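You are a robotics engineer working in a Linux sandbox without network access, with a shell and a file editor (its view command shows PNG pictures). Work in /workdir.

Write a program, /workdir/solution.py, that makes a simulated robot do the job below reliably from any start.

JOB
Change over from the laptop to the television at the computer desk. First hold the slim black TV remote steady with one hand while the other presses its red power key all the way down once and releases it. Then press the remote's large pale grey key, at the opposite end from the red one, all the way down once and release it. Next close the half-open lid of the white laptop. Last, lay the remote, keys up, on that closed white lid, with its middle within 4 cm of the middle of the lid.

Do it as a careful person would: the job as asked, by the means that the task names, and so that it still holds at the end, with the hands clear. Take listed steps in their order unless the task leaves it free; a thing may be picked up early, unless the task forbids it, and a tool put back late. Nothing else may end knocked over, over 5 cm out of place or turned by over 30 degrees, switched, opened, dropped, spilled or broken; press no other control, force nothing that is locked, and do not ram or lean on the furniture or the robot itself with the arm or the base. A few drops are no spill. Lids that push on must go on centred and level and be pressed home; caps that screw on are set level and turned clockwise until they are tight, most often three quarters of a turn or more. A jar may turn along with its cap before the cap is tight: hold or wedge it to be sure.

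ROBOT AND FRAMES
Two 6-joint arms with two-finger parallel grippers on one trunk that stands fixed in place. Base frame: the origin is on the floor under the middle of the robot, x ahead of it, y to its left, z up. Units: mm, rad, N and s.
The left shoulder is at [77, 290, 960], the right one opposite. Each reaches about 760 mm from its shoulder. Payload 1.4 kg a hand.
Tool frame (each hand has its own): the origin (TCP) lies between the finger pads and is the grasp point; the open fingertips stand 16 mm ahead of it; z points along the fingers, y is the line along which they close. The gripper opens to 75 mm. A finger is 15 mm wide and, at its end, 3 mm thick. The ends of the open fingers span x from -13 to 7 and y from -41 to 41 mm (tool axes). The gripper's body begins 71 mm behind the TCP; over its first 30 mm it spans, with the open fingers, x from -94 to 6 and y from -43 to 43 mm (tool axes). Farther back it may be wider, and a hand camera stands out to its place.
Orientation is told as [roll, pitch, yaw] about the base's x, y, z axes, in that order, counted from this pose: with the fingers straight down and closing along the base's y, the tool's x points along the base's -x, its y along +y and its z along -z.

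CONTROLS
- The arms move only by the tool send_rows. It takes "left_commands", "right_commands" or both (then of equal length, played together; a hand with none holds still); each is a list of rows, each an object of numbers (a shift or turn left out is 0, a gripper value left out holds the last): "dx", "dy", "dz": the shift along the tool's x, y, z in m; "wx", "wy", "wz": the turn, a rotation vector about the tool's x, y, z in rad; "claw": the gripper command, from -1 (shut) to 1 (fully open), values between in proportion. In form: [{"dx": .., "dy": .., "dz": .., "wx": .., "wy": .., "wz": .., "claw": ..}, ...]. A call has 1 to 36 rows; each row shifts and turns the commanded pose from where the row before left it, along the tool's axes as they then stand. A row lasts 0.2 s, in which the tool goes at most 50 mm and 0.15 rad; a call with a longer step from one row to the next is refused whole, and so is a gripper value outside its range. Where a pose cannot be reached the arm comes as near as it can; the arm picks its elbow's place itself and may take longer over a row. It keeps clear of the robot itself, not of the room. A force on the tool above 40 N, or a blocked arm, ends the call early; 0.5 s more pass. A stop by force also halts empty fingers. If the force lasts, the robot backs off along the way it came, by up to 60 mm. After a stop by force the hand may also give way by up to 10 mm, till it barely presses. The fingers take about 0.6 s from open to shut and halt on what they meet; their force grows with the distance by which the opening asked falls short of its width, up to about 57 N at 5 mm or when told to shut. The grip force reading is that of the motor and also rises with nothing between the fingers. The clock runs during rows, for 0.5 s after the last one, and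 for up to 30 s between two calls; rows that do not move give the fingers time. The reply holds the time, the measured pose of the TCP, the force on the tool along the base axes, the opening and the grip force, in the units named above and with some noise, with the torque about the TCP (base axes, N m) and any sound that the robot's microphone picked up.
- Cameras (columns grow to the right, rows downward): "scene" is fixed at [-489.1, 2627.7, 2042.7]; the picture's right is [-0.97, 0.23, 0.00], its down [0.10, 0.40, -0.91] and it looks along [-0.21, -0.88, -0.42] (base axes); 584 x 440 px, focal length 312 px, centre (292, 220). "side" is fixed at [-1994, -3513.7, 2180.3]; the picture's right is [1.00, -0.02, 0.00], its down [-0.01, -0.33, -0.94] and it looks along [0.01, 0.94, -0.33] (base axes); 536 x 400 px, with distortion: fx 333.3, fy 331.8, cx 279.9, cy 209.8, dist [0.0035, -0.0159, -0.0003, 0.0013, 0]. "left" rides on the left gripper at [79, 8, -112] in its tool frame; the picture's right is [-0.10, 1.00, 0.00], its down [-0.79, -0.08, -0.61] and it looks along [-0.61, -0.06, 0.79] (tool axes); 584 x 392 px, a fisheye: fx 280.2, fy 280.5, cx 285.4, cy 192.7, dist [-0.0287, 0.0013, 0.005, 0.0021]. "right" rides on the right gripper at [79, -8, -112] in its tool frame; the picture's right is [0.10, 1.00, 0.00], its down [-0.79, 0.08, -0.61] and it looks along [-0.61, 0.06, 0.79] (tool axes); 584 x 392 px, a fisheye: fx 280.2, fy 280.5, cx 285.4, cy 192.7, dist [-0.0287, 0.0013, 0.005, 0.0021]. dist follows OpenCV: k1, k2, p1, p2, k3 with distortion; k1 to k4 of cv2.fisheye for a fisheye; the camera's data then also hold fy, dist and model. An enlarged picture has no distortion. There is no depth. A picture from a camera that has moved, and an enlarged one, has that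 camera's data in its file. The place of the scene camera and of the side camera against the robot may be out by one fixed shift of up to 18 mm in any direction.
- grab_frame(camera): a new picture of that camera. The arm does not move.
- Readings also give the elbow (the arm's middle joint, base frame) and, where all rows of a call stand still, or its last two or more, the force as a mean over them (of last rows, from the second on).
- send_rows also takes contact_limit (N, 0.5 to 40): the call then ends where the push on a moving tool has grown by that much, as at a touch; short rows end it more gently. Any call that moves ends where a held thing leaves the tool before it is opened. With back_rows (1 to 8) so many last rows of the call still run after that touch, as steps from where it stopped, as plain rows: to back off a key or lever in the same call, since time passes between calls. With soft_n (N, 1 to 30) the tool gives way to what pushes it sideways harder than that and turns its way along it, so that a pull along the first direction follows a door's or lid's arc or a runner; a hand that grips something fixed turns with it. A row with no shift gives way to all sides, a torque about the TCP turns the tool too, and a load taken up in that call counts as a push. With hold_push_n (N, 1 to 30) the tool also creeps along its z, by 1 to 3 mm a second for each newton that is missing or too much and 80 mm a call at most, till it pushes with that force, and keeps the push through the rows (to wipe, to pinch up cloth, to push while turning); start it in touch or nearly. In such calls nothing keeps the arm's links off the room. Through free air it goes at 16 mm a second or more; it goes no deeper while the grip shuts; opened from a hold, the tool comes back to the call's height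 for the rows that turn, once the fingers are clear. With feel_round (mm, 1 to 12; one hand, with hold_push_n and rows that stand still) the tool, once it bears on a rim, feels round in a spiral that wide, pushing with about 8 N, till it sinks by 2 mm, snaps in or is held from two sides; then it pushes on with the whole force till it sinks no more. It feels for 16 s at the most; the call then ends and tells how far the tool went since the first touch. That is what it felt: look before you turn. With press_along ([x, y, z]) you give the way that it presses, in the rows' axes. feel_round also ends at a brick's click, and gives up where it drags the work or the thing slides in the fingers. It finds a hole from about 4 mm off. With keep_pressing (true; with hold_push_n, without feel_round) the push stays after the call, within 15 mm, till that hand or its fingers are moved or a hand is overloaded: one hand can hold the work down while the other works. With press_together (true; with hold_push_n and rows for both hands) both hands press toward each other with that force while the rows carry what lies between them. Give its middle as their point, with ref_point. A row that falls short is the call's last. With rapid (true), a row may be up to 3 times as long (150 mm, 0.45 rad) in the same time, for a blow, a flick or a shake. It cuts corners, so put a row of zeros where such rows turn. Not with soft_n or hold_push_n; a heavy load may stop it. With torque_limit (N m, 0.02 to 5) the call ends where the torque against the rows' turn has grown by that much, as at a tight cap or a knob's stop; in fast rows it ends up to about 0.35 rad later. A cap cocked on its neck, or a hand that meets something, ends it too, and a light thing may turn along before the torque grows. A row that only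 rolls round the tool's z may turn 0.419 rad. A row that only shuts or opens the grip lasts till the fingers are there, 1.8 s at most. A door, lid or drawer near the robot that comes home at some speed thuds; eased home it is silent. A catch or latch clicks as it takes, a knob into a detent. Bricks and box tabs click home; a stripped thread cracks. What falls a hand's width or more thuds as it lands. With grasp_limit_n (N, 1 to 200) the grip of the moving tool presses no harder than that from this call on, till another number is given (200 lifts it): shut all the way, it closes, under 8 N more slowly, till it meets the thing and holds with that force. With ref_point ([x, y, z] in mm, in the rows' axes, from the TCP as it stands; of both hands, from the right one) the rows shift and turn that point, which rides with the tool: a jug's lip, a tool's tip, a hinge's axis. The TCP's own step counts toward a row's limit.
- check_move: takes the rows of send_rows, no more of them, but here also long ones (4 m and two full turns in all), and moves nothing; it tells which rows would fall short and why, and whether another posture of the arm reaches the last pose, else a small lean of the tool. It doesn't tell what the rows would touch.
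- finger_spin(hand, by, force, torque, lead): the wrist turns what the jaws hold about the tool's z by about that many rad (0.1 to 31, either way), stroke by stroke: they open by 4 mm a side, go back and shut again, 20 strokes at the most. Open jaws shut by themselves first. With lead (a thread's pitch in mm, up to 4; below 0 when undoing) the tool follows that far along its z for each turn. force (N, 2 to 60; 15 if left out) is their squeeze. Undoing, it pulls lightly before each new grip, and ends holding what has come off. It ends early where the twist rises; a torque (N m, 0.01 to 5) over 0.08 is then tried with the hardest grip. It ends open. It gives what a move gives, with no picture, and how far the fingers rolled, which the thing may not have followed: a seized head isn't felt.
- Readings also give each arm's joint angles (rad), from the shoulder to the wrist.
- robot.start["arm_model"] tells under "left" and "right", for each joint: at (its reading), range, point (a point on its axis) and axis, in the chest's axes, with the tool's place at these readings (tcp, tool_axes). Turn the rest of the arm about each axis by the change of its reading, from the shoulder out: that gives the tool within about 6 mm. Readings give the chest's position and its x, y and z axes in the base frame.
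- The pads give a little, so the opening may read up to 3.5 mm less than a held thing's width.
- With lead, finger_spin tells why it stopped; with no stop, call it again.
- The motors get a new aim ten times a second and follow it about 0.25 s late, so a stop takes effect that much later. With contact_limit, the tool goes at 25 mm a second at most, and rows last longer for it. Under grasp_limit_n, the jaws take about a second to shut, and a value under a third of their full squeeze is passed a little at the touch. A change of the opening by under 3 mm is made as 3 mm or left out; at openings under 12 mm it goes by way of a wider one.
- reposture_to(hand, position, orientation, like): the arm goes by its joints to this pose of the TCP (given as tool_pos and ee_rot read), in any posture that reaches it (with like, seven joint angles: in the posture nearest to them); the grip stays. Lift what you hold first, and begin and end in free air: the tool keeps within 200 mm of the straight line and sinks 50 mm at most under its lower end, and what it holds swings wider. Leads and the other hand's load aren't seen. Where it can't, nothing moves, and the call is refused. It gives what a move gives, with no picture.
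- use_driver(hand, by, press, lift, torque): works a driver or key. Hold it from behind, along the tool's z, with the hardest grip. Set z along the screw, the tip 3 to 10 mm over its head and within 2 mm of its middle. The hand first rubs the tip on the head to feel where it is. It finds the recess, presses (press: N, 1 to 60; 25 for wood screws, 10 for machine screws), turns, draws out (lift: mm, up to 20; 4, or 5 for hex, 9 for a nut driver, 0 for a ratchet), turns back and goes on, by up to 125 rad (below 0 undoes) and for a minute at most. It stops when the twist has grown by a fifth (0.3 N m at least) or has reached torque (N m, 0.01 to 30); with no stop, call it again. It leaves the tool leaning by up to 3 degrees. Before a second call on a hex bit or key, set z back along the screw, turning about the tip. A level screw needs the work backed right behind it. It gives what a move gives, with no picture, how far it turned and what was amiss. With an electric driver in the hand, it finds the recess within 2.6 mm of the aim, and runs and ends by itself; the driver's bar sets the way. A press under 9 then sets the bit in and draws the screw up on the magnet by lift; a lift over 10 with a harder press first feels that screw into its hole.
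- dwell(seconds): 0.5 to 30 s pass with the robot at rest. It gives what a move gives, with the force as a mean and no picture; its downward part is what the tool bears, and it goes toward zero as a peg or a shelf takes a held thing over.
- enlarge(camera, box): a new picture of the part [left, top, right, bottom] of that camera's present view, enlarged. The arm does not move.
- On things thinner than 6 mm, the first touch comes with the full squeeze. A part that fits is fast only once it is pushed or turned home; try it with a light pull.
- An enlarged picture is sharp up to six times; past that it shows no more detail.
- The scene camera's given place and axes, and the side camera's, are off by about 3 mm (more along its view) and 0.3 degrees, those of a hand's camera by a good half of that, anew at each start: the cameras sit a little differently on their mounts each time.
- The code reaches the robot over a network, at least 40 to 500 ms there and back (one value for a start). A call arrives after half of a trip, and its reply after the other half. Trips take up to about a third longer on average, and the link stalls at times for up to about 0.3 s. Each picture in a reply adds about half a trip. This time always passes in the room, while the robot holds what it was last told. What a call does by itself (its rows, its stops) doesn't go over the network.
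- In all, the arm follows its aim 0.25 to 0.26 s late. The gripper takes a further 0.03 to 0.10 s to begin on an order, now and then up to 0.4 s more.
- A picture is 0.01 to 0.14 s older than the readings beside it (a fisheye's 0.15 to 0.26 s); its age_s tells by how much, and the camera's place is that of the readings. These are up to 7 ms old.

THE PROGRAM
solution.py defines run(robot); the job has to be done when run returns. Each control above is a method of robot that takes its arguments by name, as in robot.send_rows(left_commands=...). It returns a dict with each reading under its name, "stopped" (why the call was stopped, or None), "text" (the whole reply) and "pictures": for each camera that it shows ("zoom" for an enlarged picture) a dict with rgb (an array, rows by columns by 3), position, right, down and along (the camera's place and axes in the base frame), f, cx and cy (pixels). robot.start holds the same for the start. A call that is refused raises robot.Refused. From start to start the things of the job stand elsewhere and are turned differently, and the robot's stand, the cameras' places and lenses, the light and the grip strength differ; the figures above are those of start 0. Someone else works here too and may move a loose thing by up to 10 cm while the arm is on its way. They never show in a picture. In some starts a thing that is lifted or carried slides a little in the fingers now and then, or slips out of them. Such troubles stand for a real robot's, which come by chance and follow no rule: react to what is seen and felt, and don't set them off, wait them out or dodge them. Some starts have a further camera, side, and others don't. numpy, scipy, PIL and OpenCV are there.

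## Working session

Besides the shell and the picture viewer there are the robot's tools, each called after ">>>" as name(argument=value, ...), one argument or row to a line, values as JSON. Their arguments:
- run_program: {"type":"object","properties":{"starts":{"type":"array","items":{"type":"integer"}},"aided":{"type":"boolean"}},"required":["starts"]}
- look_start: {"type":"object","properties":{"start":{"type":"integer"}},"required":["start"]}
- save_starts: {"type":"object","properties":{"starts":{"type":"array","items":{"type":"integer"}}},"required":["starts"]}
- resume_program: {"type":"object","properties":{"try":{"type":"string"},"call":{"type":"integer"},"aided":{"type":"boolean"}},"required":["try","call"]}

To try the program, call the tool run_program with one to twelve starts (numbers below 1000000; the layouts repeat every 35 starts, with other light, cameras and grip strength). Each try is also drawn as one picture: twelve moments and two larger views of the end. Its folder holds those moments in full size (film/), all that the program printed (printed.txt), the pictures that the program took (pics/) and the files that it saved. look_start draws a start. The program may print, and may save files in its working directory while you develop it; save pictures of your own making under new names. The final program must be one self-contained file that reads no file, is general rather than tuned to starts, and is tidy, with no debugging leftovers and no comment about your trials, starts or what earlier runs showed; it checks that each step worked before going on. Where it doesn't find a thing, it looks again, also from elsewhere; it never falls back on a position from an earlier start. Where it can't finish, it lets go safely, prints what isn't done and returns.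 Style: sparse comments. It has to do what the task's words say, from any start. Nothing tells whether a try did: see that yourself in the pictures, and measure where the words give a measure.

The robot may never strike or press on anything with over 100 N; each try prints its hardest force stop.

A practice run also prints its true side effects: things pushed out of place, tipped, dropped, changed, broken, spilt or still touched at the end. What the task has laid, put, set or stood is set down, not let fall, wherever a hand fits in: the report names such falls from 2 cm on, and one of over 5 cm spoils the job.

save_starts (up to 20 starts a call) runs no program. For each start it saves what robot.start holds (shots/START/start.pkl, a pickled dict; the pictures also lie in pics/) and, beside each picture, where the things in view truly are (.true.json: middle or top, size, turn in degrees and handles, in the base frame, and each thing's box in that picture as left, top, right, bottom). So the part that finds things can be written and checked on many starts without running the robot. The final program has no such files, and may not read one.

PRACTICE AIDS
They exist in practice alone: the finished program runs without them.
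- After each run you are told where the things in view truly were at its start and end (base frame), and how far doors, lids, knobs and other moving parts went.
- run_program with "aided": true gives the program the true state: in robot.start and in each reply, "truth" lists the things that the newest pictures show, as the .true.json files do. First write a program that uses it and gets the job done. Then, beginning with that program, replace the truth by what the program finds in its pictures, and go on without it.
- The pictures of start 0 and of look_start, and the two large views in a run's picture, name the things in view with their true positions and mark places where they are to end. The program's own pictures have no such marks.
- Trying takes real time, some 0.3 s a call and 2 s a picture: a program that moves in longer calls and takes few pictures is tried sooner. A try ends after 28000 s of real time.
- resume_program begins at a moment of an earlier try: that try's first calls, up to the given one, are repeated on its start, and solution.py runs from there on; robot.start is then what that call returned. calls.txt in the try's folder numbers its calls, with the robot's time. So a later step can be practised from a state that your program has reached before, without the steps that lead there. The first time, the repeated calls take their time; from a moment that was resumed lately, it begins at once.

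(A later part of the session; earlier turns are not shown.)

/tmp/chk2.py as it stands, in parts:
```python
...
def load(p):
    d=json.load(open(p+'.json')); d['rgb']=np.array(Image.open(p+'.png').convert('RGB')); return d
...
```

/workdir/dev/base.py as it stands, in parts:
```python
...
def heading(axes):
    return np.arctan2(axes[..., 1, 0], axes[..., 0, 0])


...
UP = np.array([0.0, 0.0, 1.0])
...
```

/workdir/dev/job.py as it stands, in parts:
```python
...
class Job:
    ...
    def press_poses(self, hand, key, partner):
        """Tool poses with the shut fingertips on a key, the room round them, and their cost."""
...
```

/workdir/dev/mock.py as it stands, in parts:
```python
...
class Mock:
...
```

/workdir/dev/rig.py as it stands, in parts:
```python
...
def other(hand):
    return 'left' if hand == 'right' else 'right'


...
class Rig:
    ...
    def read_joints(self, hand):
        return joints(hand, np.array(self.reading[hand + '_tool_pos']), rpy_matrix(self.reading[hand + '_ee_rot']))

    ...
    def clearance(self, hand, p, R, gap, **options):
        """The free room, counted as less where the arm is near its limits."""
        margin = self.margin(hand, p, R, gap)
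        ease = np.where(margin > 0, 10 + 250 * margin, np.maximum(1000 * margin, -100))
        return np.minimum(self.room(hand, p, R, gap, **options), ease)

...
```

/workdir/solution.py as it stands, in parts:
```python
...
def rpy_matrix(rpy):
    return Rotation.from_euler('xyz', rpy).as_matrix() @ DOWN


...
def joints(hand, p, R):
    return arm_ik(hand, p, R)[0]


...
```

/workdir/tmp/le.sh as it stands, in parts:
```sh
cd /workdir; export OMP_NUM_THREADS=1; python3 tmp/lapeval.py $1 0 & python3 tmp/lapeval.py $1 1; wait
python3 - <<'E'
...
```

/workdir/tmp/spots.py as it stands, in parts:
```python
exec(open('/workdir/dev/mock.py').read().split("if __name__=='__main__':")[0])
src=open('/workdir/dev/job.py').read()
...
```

View /tmp/mont_1053.png

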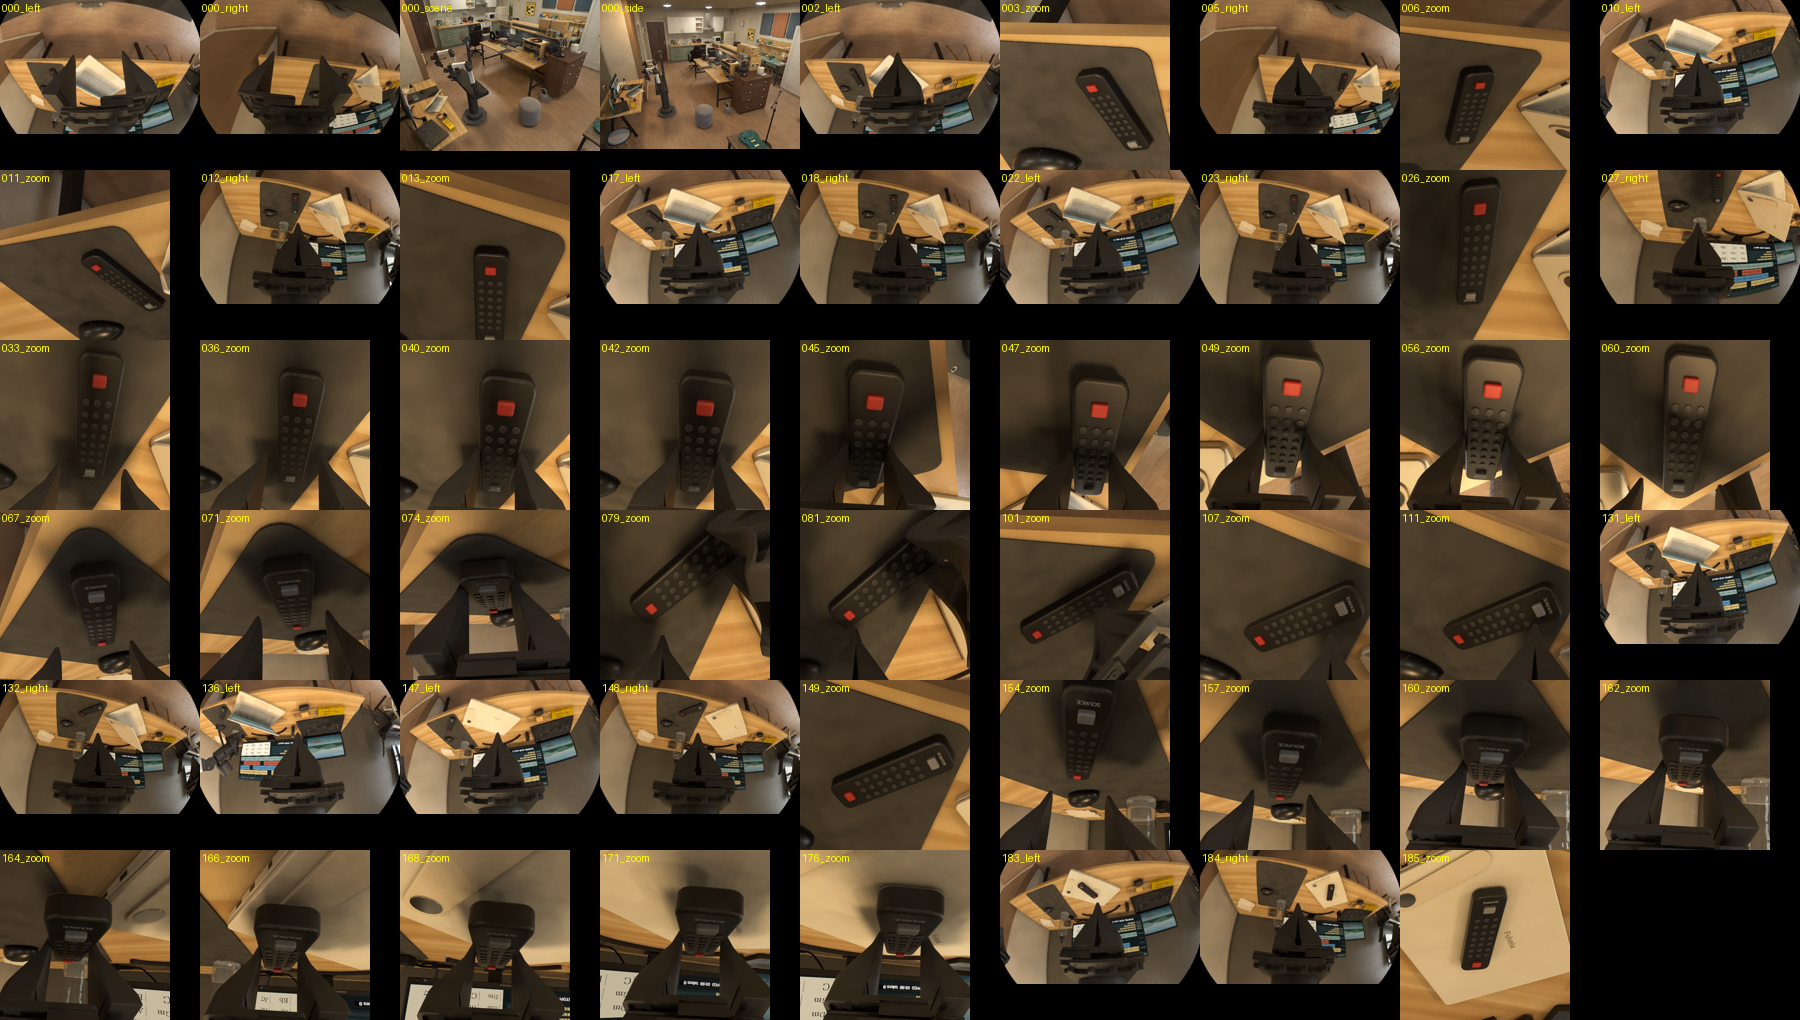

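View /tmp/mont_1068.png

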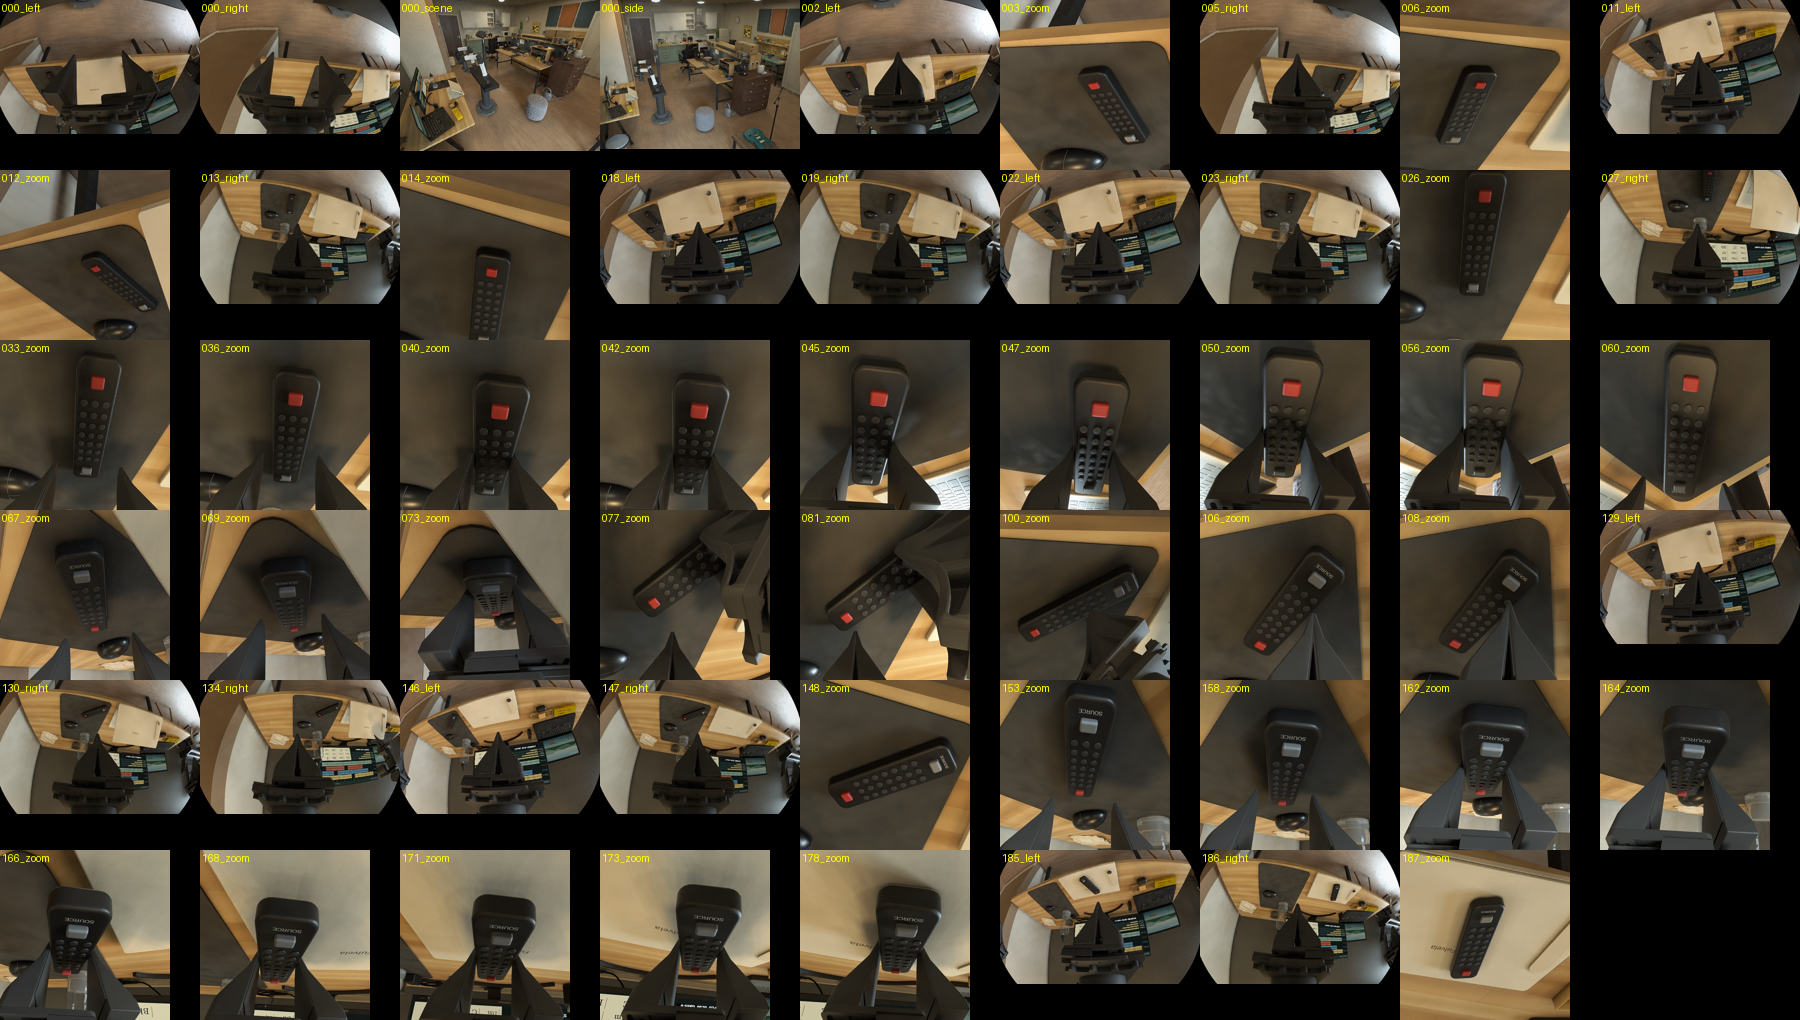

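```bash
cd /workdir; cat > /tmp/st.py <<'E'
import sys,glob,pickle,numpy as np
sys.path.insert(0,'/workdir')
import solution as S
rows=[]
for d in sorted(glob.glob('/workdir/runs/02[89]_*')+glob.glob('/workdir/runs/03[0-3]_*')):
    L=pickle.load(open(d+'/log.pkl','rb'));st=int(d.split('start')[1]);k=0;cur=None
    for i,(name,kw,r) in enumerate(L):
        if name=='note' and kw=='press': cur=dict(r,cl=[],n=0)
        elif cur is not None and name=='send_rows':
            hand='left' if 'left_commands' in kw else 'right'
            c=sum(l.count('click') for l in r['text'].split('\n') if l.startswith('heard'))
            if c or cur['cl']: cur['cl'].append(c)
            if c and 'R' not in cur:
                cur['hand']=hand;cur['p']=np.array(r[hand+'_tool_pos']);cur['R']=S.rpy_matrix(r[hand+'_ee_rot']);cur['q']=S.joints(hand,cur['p'],cur['R'])
        elif name=='note' and kw=='up' and cur:
            if 'R' in cur:
                rows.append((cur['reach'],'%s L%2d %s %s tilt %2d reach %3d clicks %s q %s'%(d[14:].ljust(13),st%35,'RG'[min(k,1)],cur['hand'][0],cur['tilt'],cur['reach'],cur['cl'][:4],np.round(np.degrees(cur['q'])).astype(int))));k+=1
            cur=None
for r in sorted(rows):
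    if r[0]>430 or '[1, 0, 0' not in r[1]: print(r[1])
print(len(rows))
E
python3 /tmp/st.py; grep -n "robot.note" dev/job.py | cut -c1-200
```

```text
029_start77   L 7 R r tilt  8 reach 430 clicks [1, 0, 0, 0] q [ 6 51 79 45  8 38]
028_start72   L 2 G r tilt  8 reach 430 clicks [1, 0, 0, 0] q [21 47 85 48 -8 65]
029_start75   L 5 R r tilt  8 reach 431 clicks [1, 0, 0, 0] q [ 6 45 88 34  1 41]
030_start87   L17 R r tilt  8 reach 431 clicks [1, 0, 0, 0] q [ 3 46 86 37 -1 35]
033_start115  L10 R r tilt  8 reach 432 clicks [1, 0, 0, 0] q [ 1 51 79 45  8 41]
029_start80   L10 R r tilt  8 reach 434 clicks [1, 0, 0, 0] q [ 5 47 83 39 -1 35]
030_start94   L24 G r tilt  8 reach 437 clicks [1, 0, 0, 0] q [ 34  52  77  50  -9 -43]
033_start122  L17 R r tilt  8 reach 440 clicks [1, 0, 0, 0] q [ 7 51 78 43  6 34]
031_start126  L21 R r tilt  8 reach 441 clicks [1, 0, 0, 0] q [ 3 55 70 49  8 13]
033_start112  L 7 R r tilt  8 reach 441 clicks [1, 0, 0, 0] q [10 50 79 41  1 41]
032_start123  L18 G r tilt  8 reach 446 clicks [1, 0, 0, 0] q [21 53 74 46 -3 28]
032_start105  L 0 R r tilt  8 reach 451 clicks [1, 0, 0, 0] q [ -3  59  62  58  10 -10]
032_start143  L 3 G r tilt  8 reach 452 clicks [1, 0, 0, 0] q [ 21  60  62  56  -6 -15]
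029_start73   L 3 G r tilt  8 reach 452 clicks [1, 0, 0, 0] q [ 22  60  61  57  -7 -15]
028_start70   L 0 R r tilt  8 reach 454 clicks [1, 0, 0, 0] q [ 3 56 68 51  6 -1]
033_start110  L 5 G r tilt  8 reach 455 clicks [1, 0, 0, 0] q [ 32  57  67  50  -9 -47]
030_start87   L17 G r tilt  8 reach 456 clicks [1, 0, 0, 0] q [ 28  56  68  51  -8 -44]
032_start158  L18 G r tilt  8 reach 457 clicks [1, 0, 0, 0] q [20 62 57 58 -7 11]
029_start75   L 5 G r tilt  8 reach 458 clicks [1, 0, 0, 0] q [ 32  58  65  52  -9 -47]
028_start76   L 6 R r tilt  8 reach 458 clicks [1, 0, 0, 0] q [-2 57 66 52  3  0]
033_start115  L10 G r tilt  8 reach 459 clicks [1, 0, 0, 0] q [ 29  58  66  52  -8 -45]
029_start80   L10 G r tilt  8 reach 460 clicks [1, 0, 0, 0] q [ 29  58  66  52  -8 -45]
031_start108  L 3 G r tilt  8 reach 462 clicks [1, 0, 0, 0] q [23 64 52 60 -6 12]
032_start120  L15 G r tilt  8 reach 464 clicks [1, 0, 0, 0] q [24 64 52 62 -7 10]
030_start88   L18 G r tilt  8 reach 464 clicks [1, 0, 0, 0] q [20 57 66 50 -3 28]
029_start77   L 7 G r tilt  8 reach 472 clicks [1, 0, 0, 0] q [ 31  59  64  53  -6 -41]
033_start122  L17 G r tilt  8 reach 475 clicks [1, 0, 0, 0] q [ 33  62  57  56  -8 -44]
032_start152  L12 G r tilt  8 reach 481 clicks [1, 0, 0, 0] q [10 66 48 60 -9 40]
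033_start112  L 7 G r tilt  8 reach 482 clicks [1, 0, 0, 0] q [ 32  63  56  57  -6 -41]
029_start82   L12 G r tilt  8 reach 484 clicks [1, 0, 0, 0] q [11 66 48 61 -9 40]
032_start143  L 3 R r tilt  8 reach 488 clicks [1, 0, 0, 0] q [ 2 65 51 57  5  0]
030_start85   L15 R r tilt  8 reach 489 clicks [1, 0, 0, 0] q [ 4 64 51 58 -1  9]
032_start158  L18 R r tilt  8 reach 490 clicks [1, 0, 0, 0] q [ 3 64 53 54  3 18]
033_start187  L12 G r tilt  8 reach 490 clicks [1, 0, 0, 0] q [10 61 58 54 -9 69]
032_start114  L 9 G r tilt  8 reach 490 clicks [1, 0, 0, 0] q [17 61 57 54 -7 63]
029_start73   L 3 R r tilt  8 reach 493 clicks [1, 0, 0, 0] q [ 4 63 53 55  0 11]
032_start123  L18 R r tilt 17 reach 494 clicks [1, 0, 0, 0] q [ 4 61 59 48 16  5]
030_start85   L15 G r tilt  8 reach 496 clicks [1, 0, 0, 0] q [  25   52   76   47    6 -107]
031_start117  L12 G r tilt  8 reach 500 clicks [1, 0, 0, 0] q [ 28  62  57  53  -8 -63]
033_start149  L 9 G r tilt  8 reach 505 clicks [1, 0, 0, 0] q [17 57 64 49 -7 92]
030_start88   L18 R r tilt 17 reach 505 clicks [1, 1, 0, 0] q [ 4 68 45 56 16  4]
032_start120  L15 R r tilt 17 reach 509 clicks [1, 0, 0, 0] q [ 4 69 44 58 15  5]
031_start108  L 3 R r tilt 17 reach 513 clicks [1, 0, 0, 0] q [ 6 59 62 42 11 -2]
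028_start79   L 9 G r tilt  8 reach 517 clicks [1, 0, 0, 0] q [20 61 57 53 -6 92]
031_start117  L12 R r tilt 27 reach 548 clicks [1, 0, 0, 0] q [ 4 61 61 30 15 27]
028_start79   L 9 R l tilt 17 reach 568 clicks [1, 0, 0, 0] q [-23  71  43  52 -12 -88]
032_start114  L 9 R l tilt 17 reach 581 clicks [1, 0, 0, 0] q [ -31   63   56   43    1 -100]
033_start149  L 9 R l tilt 17 reach 587 clicks [1, 0, 0, 0] q [-29  66  51  45   0 -99]
029_start82   L12 R l tilt 27 reach 621 clicks [1, 0, 0, 0] q [-44  72  45  39   6 108]
032_start152  L12 R l tilt 27 reach 625 clicks [1, 0, 0, 0] q [-45  71  47  36   7 107]
033_start187  L12 R l tilt 27 reach 630 clicks [1, 0, 0, 0] q [-43  68  54  34   6 107]
122
74:        self.rig.robot.note('spot', hand=hand, pose=pose)
127:            self.rig.robot.note('shape', name=name, pose=pose, share=share * 100)
145:        self.rig.robot.note('moved', far=np.linalg.norm((pose - last)[:2]), share=100 * share)
176:        self.rig.robot.note('boxes', mat=self.mat, boxes=dict(self.rig.boxes))
293:            self.rig.robot.note('set', at=rig.pose(hand)[0] - p, push=push)
333:        self.rig.robot.note('slide', worth=best, plan=plan)
455:        self.rig.robot.note('plan', score=best, plan=plan, daring=self.rig.daring)
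480:        self.rig.robot.note('press', room=room[i], cost=cost[i], tilt=np.degrees(np.arccos(-R[i][2, 2])), reach=np.linalg.norm(p[i][:2] - (60, 300 * SIDE[hand])))
490:                self.rig.robot.note('down', at=off @ self.remote[1], clicks=rig.clicks)
499:                self.rig.robot.note('down+', at=(rig.pose(hand)[0] - target) @ self.remote[1], clicks=rig.clicks)
502:        self.rig.robot.note('up', clicks=rig.clicks)
558:        self.rig.robot.note('lid', hand=hand, worth=worth, u=u, r=r)
573:            self.rig.robot.note('lidleg', height=height, at=(rig.tip(hand) - laptop.on_lid(r, u, 0.0)) @ laptop.axes, f=rig.reading[hand + '_force'])
602:        self.rig.robot.note('lay', hand=hand, worth=worth, short=short, turn=turn, grip=grip and grip[0])
609:            self.rig.robot.note('off', off=np.linalg.norm((origin - self.laptop.centre)[:2]), up=axes[2, 2] * 100)
```

```bash
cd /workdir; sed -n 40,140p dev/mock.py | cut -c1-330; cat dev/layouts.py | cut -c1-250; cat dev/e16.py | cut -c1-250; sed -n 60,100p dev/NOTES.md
```

```text
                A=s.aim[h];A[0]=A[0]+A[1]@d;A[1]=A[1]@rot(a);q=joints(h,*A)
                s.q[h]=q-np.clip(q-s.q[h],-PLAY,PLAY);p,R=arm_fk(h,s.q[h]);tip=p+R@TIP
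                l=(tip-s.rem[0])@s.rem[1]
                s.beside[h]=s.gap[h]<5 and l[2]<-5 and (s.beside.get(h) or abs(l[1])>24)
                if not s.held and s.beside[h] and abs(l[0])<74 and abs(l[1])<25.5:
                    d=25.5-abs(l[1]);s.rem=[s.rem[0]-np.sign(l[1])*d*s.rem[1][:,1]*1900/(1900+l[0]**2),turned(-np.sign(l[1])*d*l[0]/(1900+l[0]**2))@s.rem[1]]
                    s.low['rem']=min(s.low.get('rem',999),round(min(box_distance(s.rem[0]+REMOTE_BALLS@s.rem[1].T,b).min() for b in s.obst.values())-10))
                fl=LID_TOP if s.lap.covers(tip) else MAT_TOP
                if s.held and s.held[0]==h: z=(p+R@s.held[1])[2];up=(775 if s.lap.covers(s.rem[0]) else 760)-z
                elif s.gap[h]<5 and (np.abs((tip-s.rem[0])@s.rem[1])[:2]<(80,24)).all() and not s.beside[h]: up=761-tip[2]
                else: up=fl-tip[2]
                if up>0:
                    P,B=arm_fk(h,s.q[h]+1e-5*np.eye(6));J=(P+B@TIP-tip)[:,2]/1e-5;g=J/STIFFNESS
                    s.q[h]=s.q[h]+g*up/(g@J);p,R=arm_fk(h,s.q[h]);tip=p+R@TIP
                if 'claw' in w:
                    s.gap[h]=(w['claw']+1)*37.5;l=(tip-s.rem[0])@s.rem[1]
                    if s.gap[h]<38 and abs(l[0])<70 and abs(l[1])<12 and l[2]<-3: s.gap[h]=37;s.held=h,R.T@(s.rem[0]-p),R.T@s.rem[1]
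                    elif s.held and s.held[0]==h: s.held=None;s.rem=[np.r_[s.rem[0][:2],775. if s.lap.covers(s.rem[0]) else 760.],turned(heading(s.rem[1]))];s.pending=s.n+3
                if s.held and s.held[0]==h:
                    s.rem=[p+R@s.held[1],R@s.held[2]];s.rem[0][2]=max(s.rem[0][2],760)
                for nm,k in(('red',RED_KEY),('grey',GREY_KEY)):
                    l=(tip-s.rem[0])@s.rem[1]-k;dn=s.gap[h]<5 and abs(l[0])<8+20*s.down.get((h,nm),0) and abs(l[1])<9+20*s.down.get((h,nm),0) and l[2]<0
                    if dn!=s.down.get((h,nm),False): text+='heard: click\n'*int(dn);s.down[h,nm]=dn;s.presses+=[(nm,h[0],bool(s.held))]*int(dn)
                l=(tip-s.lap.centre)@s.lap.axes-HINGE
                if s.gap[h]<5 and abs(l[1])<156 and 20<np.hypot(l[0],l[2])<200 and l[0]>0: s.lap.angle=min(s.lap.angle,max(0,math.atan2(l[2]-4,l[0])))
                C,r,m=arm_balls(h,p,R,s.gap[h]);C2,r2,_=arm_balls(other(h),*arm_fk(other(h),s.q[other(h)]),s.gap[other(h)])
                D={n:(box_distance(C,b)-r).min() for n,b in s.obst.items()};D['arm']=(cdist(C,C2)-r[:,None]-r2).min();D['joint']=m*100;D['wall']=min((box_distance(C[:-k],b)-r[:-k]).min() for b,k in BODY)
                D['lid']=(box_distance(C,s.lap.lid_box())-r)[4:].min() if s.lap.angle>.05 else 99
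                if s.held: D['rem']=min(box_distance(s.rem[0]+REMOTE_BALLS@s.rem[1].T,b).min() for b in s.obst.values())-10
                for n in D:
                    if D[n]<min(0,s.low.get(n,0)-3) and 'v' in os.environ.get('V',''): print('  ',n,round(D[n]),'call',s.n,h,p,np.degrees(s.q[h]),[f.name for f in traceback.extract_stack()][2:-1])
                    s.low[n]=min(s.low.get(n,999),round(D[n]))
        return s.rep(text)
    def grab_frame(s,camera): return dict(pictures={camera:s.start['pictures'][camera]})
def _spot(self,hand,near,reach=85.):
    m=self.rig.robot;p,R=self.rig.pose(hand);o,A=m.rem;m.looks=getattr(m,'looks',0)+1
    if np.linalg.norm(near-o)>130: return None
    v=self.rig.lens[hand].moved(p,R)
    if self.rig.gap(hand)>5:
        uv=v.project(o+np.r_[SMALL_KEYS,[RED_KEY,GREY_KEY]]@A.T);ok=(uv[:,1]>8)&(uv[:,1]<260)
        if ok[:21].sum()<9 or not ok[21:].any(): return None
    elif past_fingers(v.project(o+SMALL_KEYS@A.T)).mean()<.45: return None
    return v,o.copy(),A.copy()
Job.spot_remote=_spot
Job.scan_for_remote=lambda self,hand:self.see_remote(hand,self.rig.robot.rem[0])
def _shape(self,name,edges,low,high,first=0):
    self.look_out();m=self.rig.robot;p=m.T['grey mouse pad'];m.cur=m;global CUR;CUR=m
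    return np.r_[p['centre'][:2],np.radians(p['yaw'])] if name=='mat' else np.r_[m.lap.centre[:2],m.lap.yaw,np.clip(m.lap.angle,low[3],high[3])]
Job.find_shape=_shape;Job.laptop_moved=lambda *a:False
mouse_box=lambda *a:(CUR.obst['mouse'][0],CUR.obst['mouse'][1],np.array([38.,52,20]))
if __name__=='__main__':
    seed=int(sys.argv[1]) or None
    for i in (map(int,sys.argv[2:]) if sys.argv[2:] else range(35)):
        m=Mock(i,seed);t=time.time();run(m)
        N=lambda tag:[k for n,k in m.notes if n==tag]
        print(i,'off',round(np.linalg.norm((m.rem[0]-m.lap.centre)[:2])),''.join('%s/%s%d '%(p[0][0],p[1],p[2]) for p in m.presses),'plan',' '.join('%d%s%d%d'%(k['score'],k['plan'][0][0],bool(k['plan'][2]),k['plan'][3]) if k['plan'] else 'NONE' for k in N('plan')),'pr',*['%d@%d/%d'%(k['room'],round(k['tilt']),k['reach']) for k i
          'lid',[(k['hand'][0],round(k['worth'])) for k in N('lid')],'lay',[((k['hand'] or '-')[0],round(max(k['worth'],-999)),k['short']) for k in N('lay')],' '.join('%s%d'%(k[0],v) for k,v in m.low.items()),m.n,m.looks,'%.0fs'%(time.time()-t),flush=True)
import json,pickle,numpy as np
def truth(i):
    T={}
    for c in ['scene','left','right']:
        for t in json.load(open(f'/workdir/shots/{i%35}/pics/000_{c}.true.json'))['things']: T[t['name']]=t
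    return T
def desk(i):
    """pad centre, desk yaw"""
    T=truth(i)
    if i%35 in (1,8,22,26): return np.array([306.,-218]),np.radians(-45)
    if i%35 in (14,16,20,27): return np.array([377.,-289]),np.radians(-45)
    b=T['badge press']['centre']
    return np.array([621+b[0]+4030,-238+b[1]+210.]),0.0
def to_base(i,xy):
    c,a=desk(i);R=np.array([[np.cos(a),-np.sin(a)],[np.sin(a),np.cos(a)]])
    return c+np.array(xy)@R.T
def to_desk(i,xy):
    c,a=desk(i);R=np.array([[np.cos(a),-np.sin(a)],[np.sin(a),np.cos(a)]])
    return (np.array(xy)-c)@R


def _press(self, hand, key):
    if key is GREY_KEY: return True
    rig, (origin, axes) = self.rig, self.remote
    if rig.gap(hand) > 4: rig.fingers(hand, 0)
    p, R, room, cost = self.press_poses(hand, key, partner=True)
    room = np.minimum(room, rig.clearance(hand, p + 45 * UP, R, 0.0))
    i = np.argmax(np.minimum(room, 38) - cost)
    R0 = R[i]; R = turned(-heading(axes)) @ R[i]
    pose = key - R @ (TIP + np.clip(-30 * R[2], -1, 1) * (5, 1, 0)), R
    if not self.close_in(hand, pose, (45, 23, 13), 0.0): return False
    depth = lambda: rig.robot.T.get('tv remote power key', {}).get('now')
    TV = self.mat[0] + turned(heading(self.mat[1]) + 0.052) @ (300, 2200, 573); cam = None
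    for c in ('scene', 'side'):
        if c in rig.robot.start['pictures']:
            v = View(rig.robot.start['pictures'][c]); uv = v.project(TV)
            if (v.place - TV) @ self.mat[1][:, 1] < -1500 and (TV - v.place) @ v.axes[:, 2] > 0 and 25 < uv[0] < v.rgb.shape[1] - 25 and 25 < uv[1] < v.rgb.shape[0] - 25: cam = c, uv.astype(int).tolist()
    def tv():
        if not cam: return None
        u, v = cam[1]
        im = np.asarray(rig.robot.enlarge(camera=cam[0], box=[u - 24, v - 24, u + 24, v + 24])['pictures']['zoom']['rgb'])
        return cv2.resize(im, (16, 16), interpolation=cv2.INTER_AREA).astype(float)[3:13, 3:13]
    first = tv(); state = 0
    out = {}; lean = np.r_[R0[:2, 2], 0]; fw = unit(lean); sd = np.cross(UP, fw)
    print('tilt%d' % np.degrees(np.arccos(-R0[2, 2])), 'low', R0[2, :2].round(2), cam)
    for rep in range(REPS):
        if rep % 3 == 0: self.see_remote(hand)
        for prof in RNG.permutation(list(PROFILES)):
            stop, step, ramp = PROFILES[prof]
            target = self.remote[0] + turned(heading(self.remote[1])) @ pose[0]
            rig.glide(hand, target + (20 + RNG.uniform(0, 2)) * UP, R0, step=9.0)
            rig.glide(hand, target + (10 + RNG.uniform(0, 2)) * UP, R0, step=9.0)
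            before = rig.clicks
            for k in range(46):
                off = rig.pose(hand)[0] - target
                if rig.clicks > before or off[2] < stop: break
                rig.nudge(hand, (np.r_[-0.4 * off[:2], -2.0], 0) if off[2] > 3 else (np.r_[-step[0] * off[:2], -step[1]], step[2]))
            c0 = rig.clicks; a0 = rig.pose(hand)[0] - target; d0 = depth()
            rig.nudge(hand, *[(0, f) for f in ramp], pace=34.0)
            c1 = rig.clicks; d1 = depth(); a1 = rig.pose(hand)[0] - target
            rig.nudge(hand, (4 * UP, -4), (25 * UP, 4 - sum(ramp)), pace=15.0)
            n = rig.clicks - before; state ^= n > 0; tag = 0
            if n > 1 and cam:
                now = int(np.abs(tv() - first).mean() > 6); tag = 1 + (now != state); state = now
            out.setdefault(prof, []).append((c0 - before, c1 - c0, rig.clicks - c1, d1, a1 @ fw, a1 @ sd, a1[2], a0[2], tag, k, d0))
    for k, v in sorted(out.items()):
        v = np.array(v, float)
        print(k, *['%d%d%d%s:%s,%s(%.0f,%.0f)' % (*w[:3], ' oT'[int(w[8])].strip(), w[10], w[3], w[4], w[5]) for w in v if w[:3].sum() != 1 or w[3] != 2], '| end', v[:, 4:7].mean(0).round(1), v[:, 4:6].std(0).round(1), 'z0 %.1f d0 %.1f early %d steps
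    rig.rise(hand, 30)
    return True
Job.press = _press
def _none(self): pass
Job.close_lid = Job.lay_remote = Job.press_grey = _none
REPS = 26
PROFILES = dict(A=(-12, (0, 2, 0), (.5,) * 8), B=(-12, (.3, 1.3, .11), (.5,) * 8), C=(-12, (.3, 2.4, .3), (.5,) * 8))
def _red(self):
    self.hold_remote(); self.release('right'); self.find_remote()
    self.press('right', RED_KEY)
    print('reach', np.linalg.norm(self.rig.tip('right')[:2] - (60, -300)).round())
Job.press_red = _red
```

```bash
cd /workdir; cat > /tmp/st2.py <<'E'
import sys,glob,pickle,numpy as np
np.set_printoptions(precision=1,suppress=True,linewidth=200)
for run in ('030_start88','032_start123','032_start120','031_start108','031_start117','032_start143','032_start158','029_start73','030_start85'):
    L=pickle.load(open('/workdir/runs/'+run+'/log.pkl','rb'));o=[]
    for name,kw,r in L:
        if name=='note' and kw=='press': print(run,{k:round(float(v),1) for k,v in r.items()})
        if name=='note' and kw in('down','down+'): o.append('%s%s%d'%(kw[4:],np.round(r['at'],1),r['clicks']))
        if name=='note' and kw=='up': print('   ',*o[-7:]);break
E
python3 /tmp/st2.py; cat > /tmp/alt.py <<'E'
import os,sys
os.environ['OMP_NUM_THREADS']='1'
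src=open('/workdir/dev/mock.py').read();exec(src[:src.index("if __name__")])
class Stop(Exception): pass
def _press(self,hand,key):
    rig=self.rig
    p,R,room,cost=self.press_poses(hand,key,partner=True);room=np.minimum(room,rig.clearance(hand,p+45*UP,R,0.0))
    q=np.degrees(joints(hand,p,R));tilt=np.round(np.degrees(np.arccos(-R[:,2,2])))
    print(rig.robot.i,hand,'remote',self.remote[0],round(np.degrees(heading(self.remote[1]))),'holder q',np.degrees(rig.read_joints(other(hand))))
    for t in np.unique(tilt):
        for lo,hi in((0,6),(6,12),(12,40)):
            m=(tilt==t)&(abs(q[:,4])>=lo)&(abs(q[:,4])<hi)&(room>4)
            if m.any():
                i=np.flatnonzero(m)[np.argmax((np.minimum(room,30)-cost)[m])];print('   tilt',t,'room %.0f cost %.1f'%(room[i],cost[i]),q[i])
    raise Stop
Job.press=_press
for i in map(int,sys.argv[1:]):
    try: run(Mock(i,None))
    except Stop: pass
E
(python3 /tmp/alt.py 3 15 12 > /tmp/a0.txt 2>&1 & python3 /tmp/alt.py 18 9 0 > /tmp/a1.txt 2>&1; wait); cat /tmp/a0.txt /tmp/a1.txt
```

```text
030_start88 {'room': 31.2, 'cost': 11.0, 'tilt': 18.0, 'reach': 505.1}
    [-0.1  0.6  9.8]0 [-0.2 -0.4 10.4]0 [-1.7 -1.8 10.4]0 [-0.1 -0.1  4.3]0 [-0.4 -0.   3.8]0 [-0.   0.   3.5]1 +[-0.4  0.5  1.4]2
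032_start123 {'room': 31.4, 'cost': 14.8, 'tilt': 18.0, 'reach': 495.0}
    [-0.7 -0.4  5.9]0 [-1.1 -1.1  5.7]0 [-0.3 -0.4  3.1]0 [-0.4 -0.1  0.6]0 [-0.2 -0.1 -1.2]0 [-0.4  0.2 -2.8]1 +[-0.2  0.7 -4.4]1
032_start120 {'room': 32.7, 'cost': 16.1, 'tilt': 18.0, 'reach': 509.5}
    [1.2 1.1 2.9]0 [0.9 1.1 2.2]0 [1.  1.1 0.9]0 [1.2 1.  0.5]0 [0.6 1.2 0.1]0 [ 0.7  1.3 -0.7]1 +[ 0.6  1.6 -2.2]1
031_start108 {'room': 28.8, 'cost': 16.5, 'tilt': 18.0, 'reach': 513.2}
    [-1.3 -1.5  6.2]0 [-1.8 -1.9  5.3]0 [ 0.2 -0.2  0.6]0 [ 0.3 -0.2  0.4]0 [ 0.2  0.1 -0.3]0 [ 0.2  0.1 -0.7]1 +[-0.3  1.  -2.5]1
031_start117 {'room': 42.8, 'cost': 28.3, 'tilt': 28.0, 'reach': 548.7}
    [0.3 0.2 0.8]0 [0.5 0.  0.7]0 [0.  0.2 0.5]0 [-0.1  0.3  0.1]0 [-0.   0.3 -0.3]0 [-0.2  0.3 -1.7]1 +[ 0.3  0.9 -3.9]1
032_start143 {'room': 34.1, 'cost': 9.3, 'tilt': 8.0, 'reach': 488.2}
    [0.1 0.4 4.9]0 [-0.5 -1.   4.4]0 [-0.3 -1.9  3.7]0 [-0.8 -1.7  1.8]0 [-0.8 -2.2  0.6]0 [-0.9 -2.1 -0.7]1 +[-1.6 -1.7 -2.5]1
032_start158 {'room': 30.4, 'cost': 9.5, 'tilt': 8.0, 'reach': 490.2}
    [ 0.  -0.   1.3]0 [ 0.3 -0.1 -0.4]0 [-0.1  0.1 -1.3]0 [ 0.1  0.1 -1.5]0 [ 0.2  0.1 -1.7]0 [ 0.2  0.  -3. ]1 +[-0.3  0.8 -4. ]1
029_start73 {'room': 31.0, 'cost': 7.4, 'tilt': 8.0, 'reach': 493.9}
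    [1.2 1.3 8.2]0 [0.9 1.3 8.1]0 [0.9 1.1 8. ]0 [-0.3 -1.2  6. ]0 [-0.8 -2.7  5.1]0 [-0.2 -0.2 -0.9]1 +[-0.4  0.4 -2.1]1
030_start85 {'room': 30.4, 'cost': 7.1, 'tilt': 8.0, 'reach': 489.8}
    [0.8 0.9 2.5]0 [ 0.  -0.6  2.1]0 [ 0.  -1.2  0.4]0 [-0.  -1.1  0. ]0 [-0.1 -1.1 -0.7]0 [-0.  -1.1 -1.2]1 +[ 0.3 -0.7 -2.4]1
3 right remote [ 525.9 -170.4  760. ] 130 holder q [-44.3  66.8  58.3  15.   -3.7   4.4]
   tilt 8.0 room 18 cost 11.0 [ 7.7 68.4 42.8 60.9  1.7 18. ]
   tilt 18.0 room 28 cost 15.8 [ 6.9 55.  69.8 37.6  4.  17.7]
   tilt 18.0 room 28 cost 15.8 [ 6.5 58.2 63.5 43.2  9.8 -2. ]
   tilt 18.0 room 37 cost 15.8 [ 4.1 64.7 51.5 53.4 14.8  5.6]
   tilt 28.0 room 10 cost 24.2 [ 8.2 45.3 91.1 15.8 -3.9 37.4]
   tilt 28.0 room 18 cost 24.2 [ 6.  47.  87.9 17.8  6.4 17.8]
   tilt 28.0 room 37 cost 24.2 [ 1.8 51.2 81.2 24.9 16.8 25.4]
   tilt 38.0 room 25 cost 36.4 [  2.5  42.4 104.6  -3.8  10.5  46.2]
   tilt 38.0 room 30 cost 36.2 [-5.4 56.3 81.5 24.1 34.  60.4]
15 right remote [ 525.8 -170.1  760. ] 130 holder q [-44.3  66.8  58.4  14.9  -3.7   4.4]
   tilt 8.0 room 18 cost 11.0 [ 7.7 68.4 42.8 61.   1.7 18. ]
   tilt 18.0 room 28 cost 15.8 [ 6.9 55.  69.8 37.6  4.  17.7]
   tilt 18.0 room 28 cost 15.8 [ 6.5 58.2 63.5 43.2  9.8 -2. ]
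   tilt 18.0 room 37 cost 15.8 [ 4.1 64.7 51.5 53.4 14.8  5.6]
   tilt 28.0 room 10 cost 24.2 [ 8.2 45.3 91.1 15.8 -3.9 37.4]
   tilt 28.0 room 18 cost 24.2 [ 6.  47.  87.9 17.8  6.4 17.8]
   tilt 28.0 room 37 cost 24.2 [ 1.9 51.2 81.2 24.9 16.8 25.4]
   tilt 38.0 room 25 cost 36.6 [  2.6  42.5 104.6  -3.8  10.5  46.2]
   tilt 38.0 room 30 cost 36.2 [-5.4 56.3 81.5 24.1 34.  60.4]
12 left remote [ 543.3 -158.4  760. ] -78 holder q [ 0.7 73.1 44.6 66.4 19.5 78. ]
   tilt 28.0 room 22 cost 34.2 [-37.9  69.8  45.3  37.1   3.4 -66.4]
   tilt 28.0 room 32 cost 34.2 [-46.6  64.5  60.6  27.8   7.5 105.7]
   tilt 28.0 room 12 cost 34.2 [-40.1  63.5  59.9  32.  -13.8 117.5]
   tilt 38.0 room 36 cost 52.7 [-39.8  62.9  61.7  17.8   5.7 -37.3]
   tilt 38.0 room 19 cost 52.7 [-36.8  65.5  56.3  21.   -8.4 -19.1]
   tilt 38.0 room 26 cost 47.2 [-51.1  68.7  57.7  22.9  23.6  86.1]
18 right remote [ 525.8 -170.2  760. ] 130 holder q [-44.4  70.5  50.8  18.8  -3.6   4.3]
   tilt 8.0 room 17 cost 11.0 [ 7.7 68.4 42.8 60.9  1.7 18. ]
   tilt 18.0 room 18 cost 15.8 [ 6.9 55.  69.8 37.6  4.  17.7]
   tilt 18.0 room 25 cost 15.8 [ 4.  57.8 65.3 42.1 10.4 25.5]
   tilt 18.0 room 31 cost 15.8 [ 4.1 64.7 51.5 53.4 14.8  5.6]
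   tilt 28.0 room 7 cost 24.2 [ 8.2 45.3 91.1 15.8 -3.9 37.4]
   tilt 28.0 room 18 cost 24.2 [ 3.6 46.1 91.5 15.3  7.5 45.6]
   tilt 28.0 room 32 cost 24.2 [ 1.2 58.8 65.6 40.1 23.6  4.6]
   tilt 38.0 room 13 cost 36.6 [  2.5  42.4 104.6  -3.8  10.5  46.2]
   tilt 38.0 room 30 cost 36.2 [-3.8 57.  76.6 27.4 33.5 32.2]
9 left remote [ 540.8 -100.9  760. ] -90 holder q [ 5.9 61.7 67.7 48.4 19.9 96.5]
   tilt 18.0 room 37 cost 23.2 [-32.   66.2  50.8  45.1   2.  -96.1]
   tilt 18.0 room 11 cost 23.2 [-36.7  64.1  54.8  45.3  -8.6 117.7]
   tilt 28.0 room 46 cost 31.6 [-32.4  56.8  73.7  21.8   3.2 -96. ]
   tilt 28.0 room 41 cost 31.6 [ -29.2   57.5   74.6   20.8   -7.6 -105.4]
   tilt 28.0 room 39 cost 31.6 [-32.8  63.5  56.6  42.1 -22.  109.4]
   tilt 38.0 room 45 cost 43.7 [-32.8  52.4  89.    0.9   4.4 -95.6]
   tilt 38.0 room 36 cost 43.7 [-28.3  55.9  81.4   5.9 -10.6 -76.2]
   tilt 38.0 room 45 cost 43.7 [-30.2  58.7  70.1  27.3 -30.5 108.9]
0 right remote [ 472.6 -250.2  760. ] 110 holder q [-49.3  74.2  43.   24.7 -13.1  16.1]
   tilt 8.0 room 38 cost 4.0 [-2.9 47.2 83.7 41.3  1.7 17.6]
   tilt 8.0 room 41 cost 4.0 [-3.8 50.6 77.8 46.8  6.4  6.9]
   tilt 18.0 room 39 cost 8.8 [-3.8 39.2 99.3 24.   4.1 17.2]
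   tilt 18.0 room 39 cost 8.8 [-4.3 41.4 95.  28.5  9.9 -2.6]
   tilt 18.0 room 38 cost 8.8 [ -4.3  44.3  89.5  35.4  14.5 -22.5]
   tilt 28.0 room 29 cost 17.2 [ -2.3  32.1 115.4   4.8  -3.8  37.1]
   tilt 28.0 room 32 cost 17.2 [ -4.9  33.5 112.7   6.5   6.8  17.1]
   tilt 28.0 room 37 cost 17.2 [ -6.8  36.4 106.9  13.6  16.2  -3.1]
   tilt 38.0 room 18 cost 35.9 [ -1.6  29.  127.2 -13.9  -5.4  36.9]
   tilt 38.0 room 42 cost 29.5 [ -9.3  31.2 126.5 -14.2  11.5  44.9]
   tilt 38.0 room 43 cost 29.3 [-15.2  36.6 119.1  -4.7  25.7  52. ]
```

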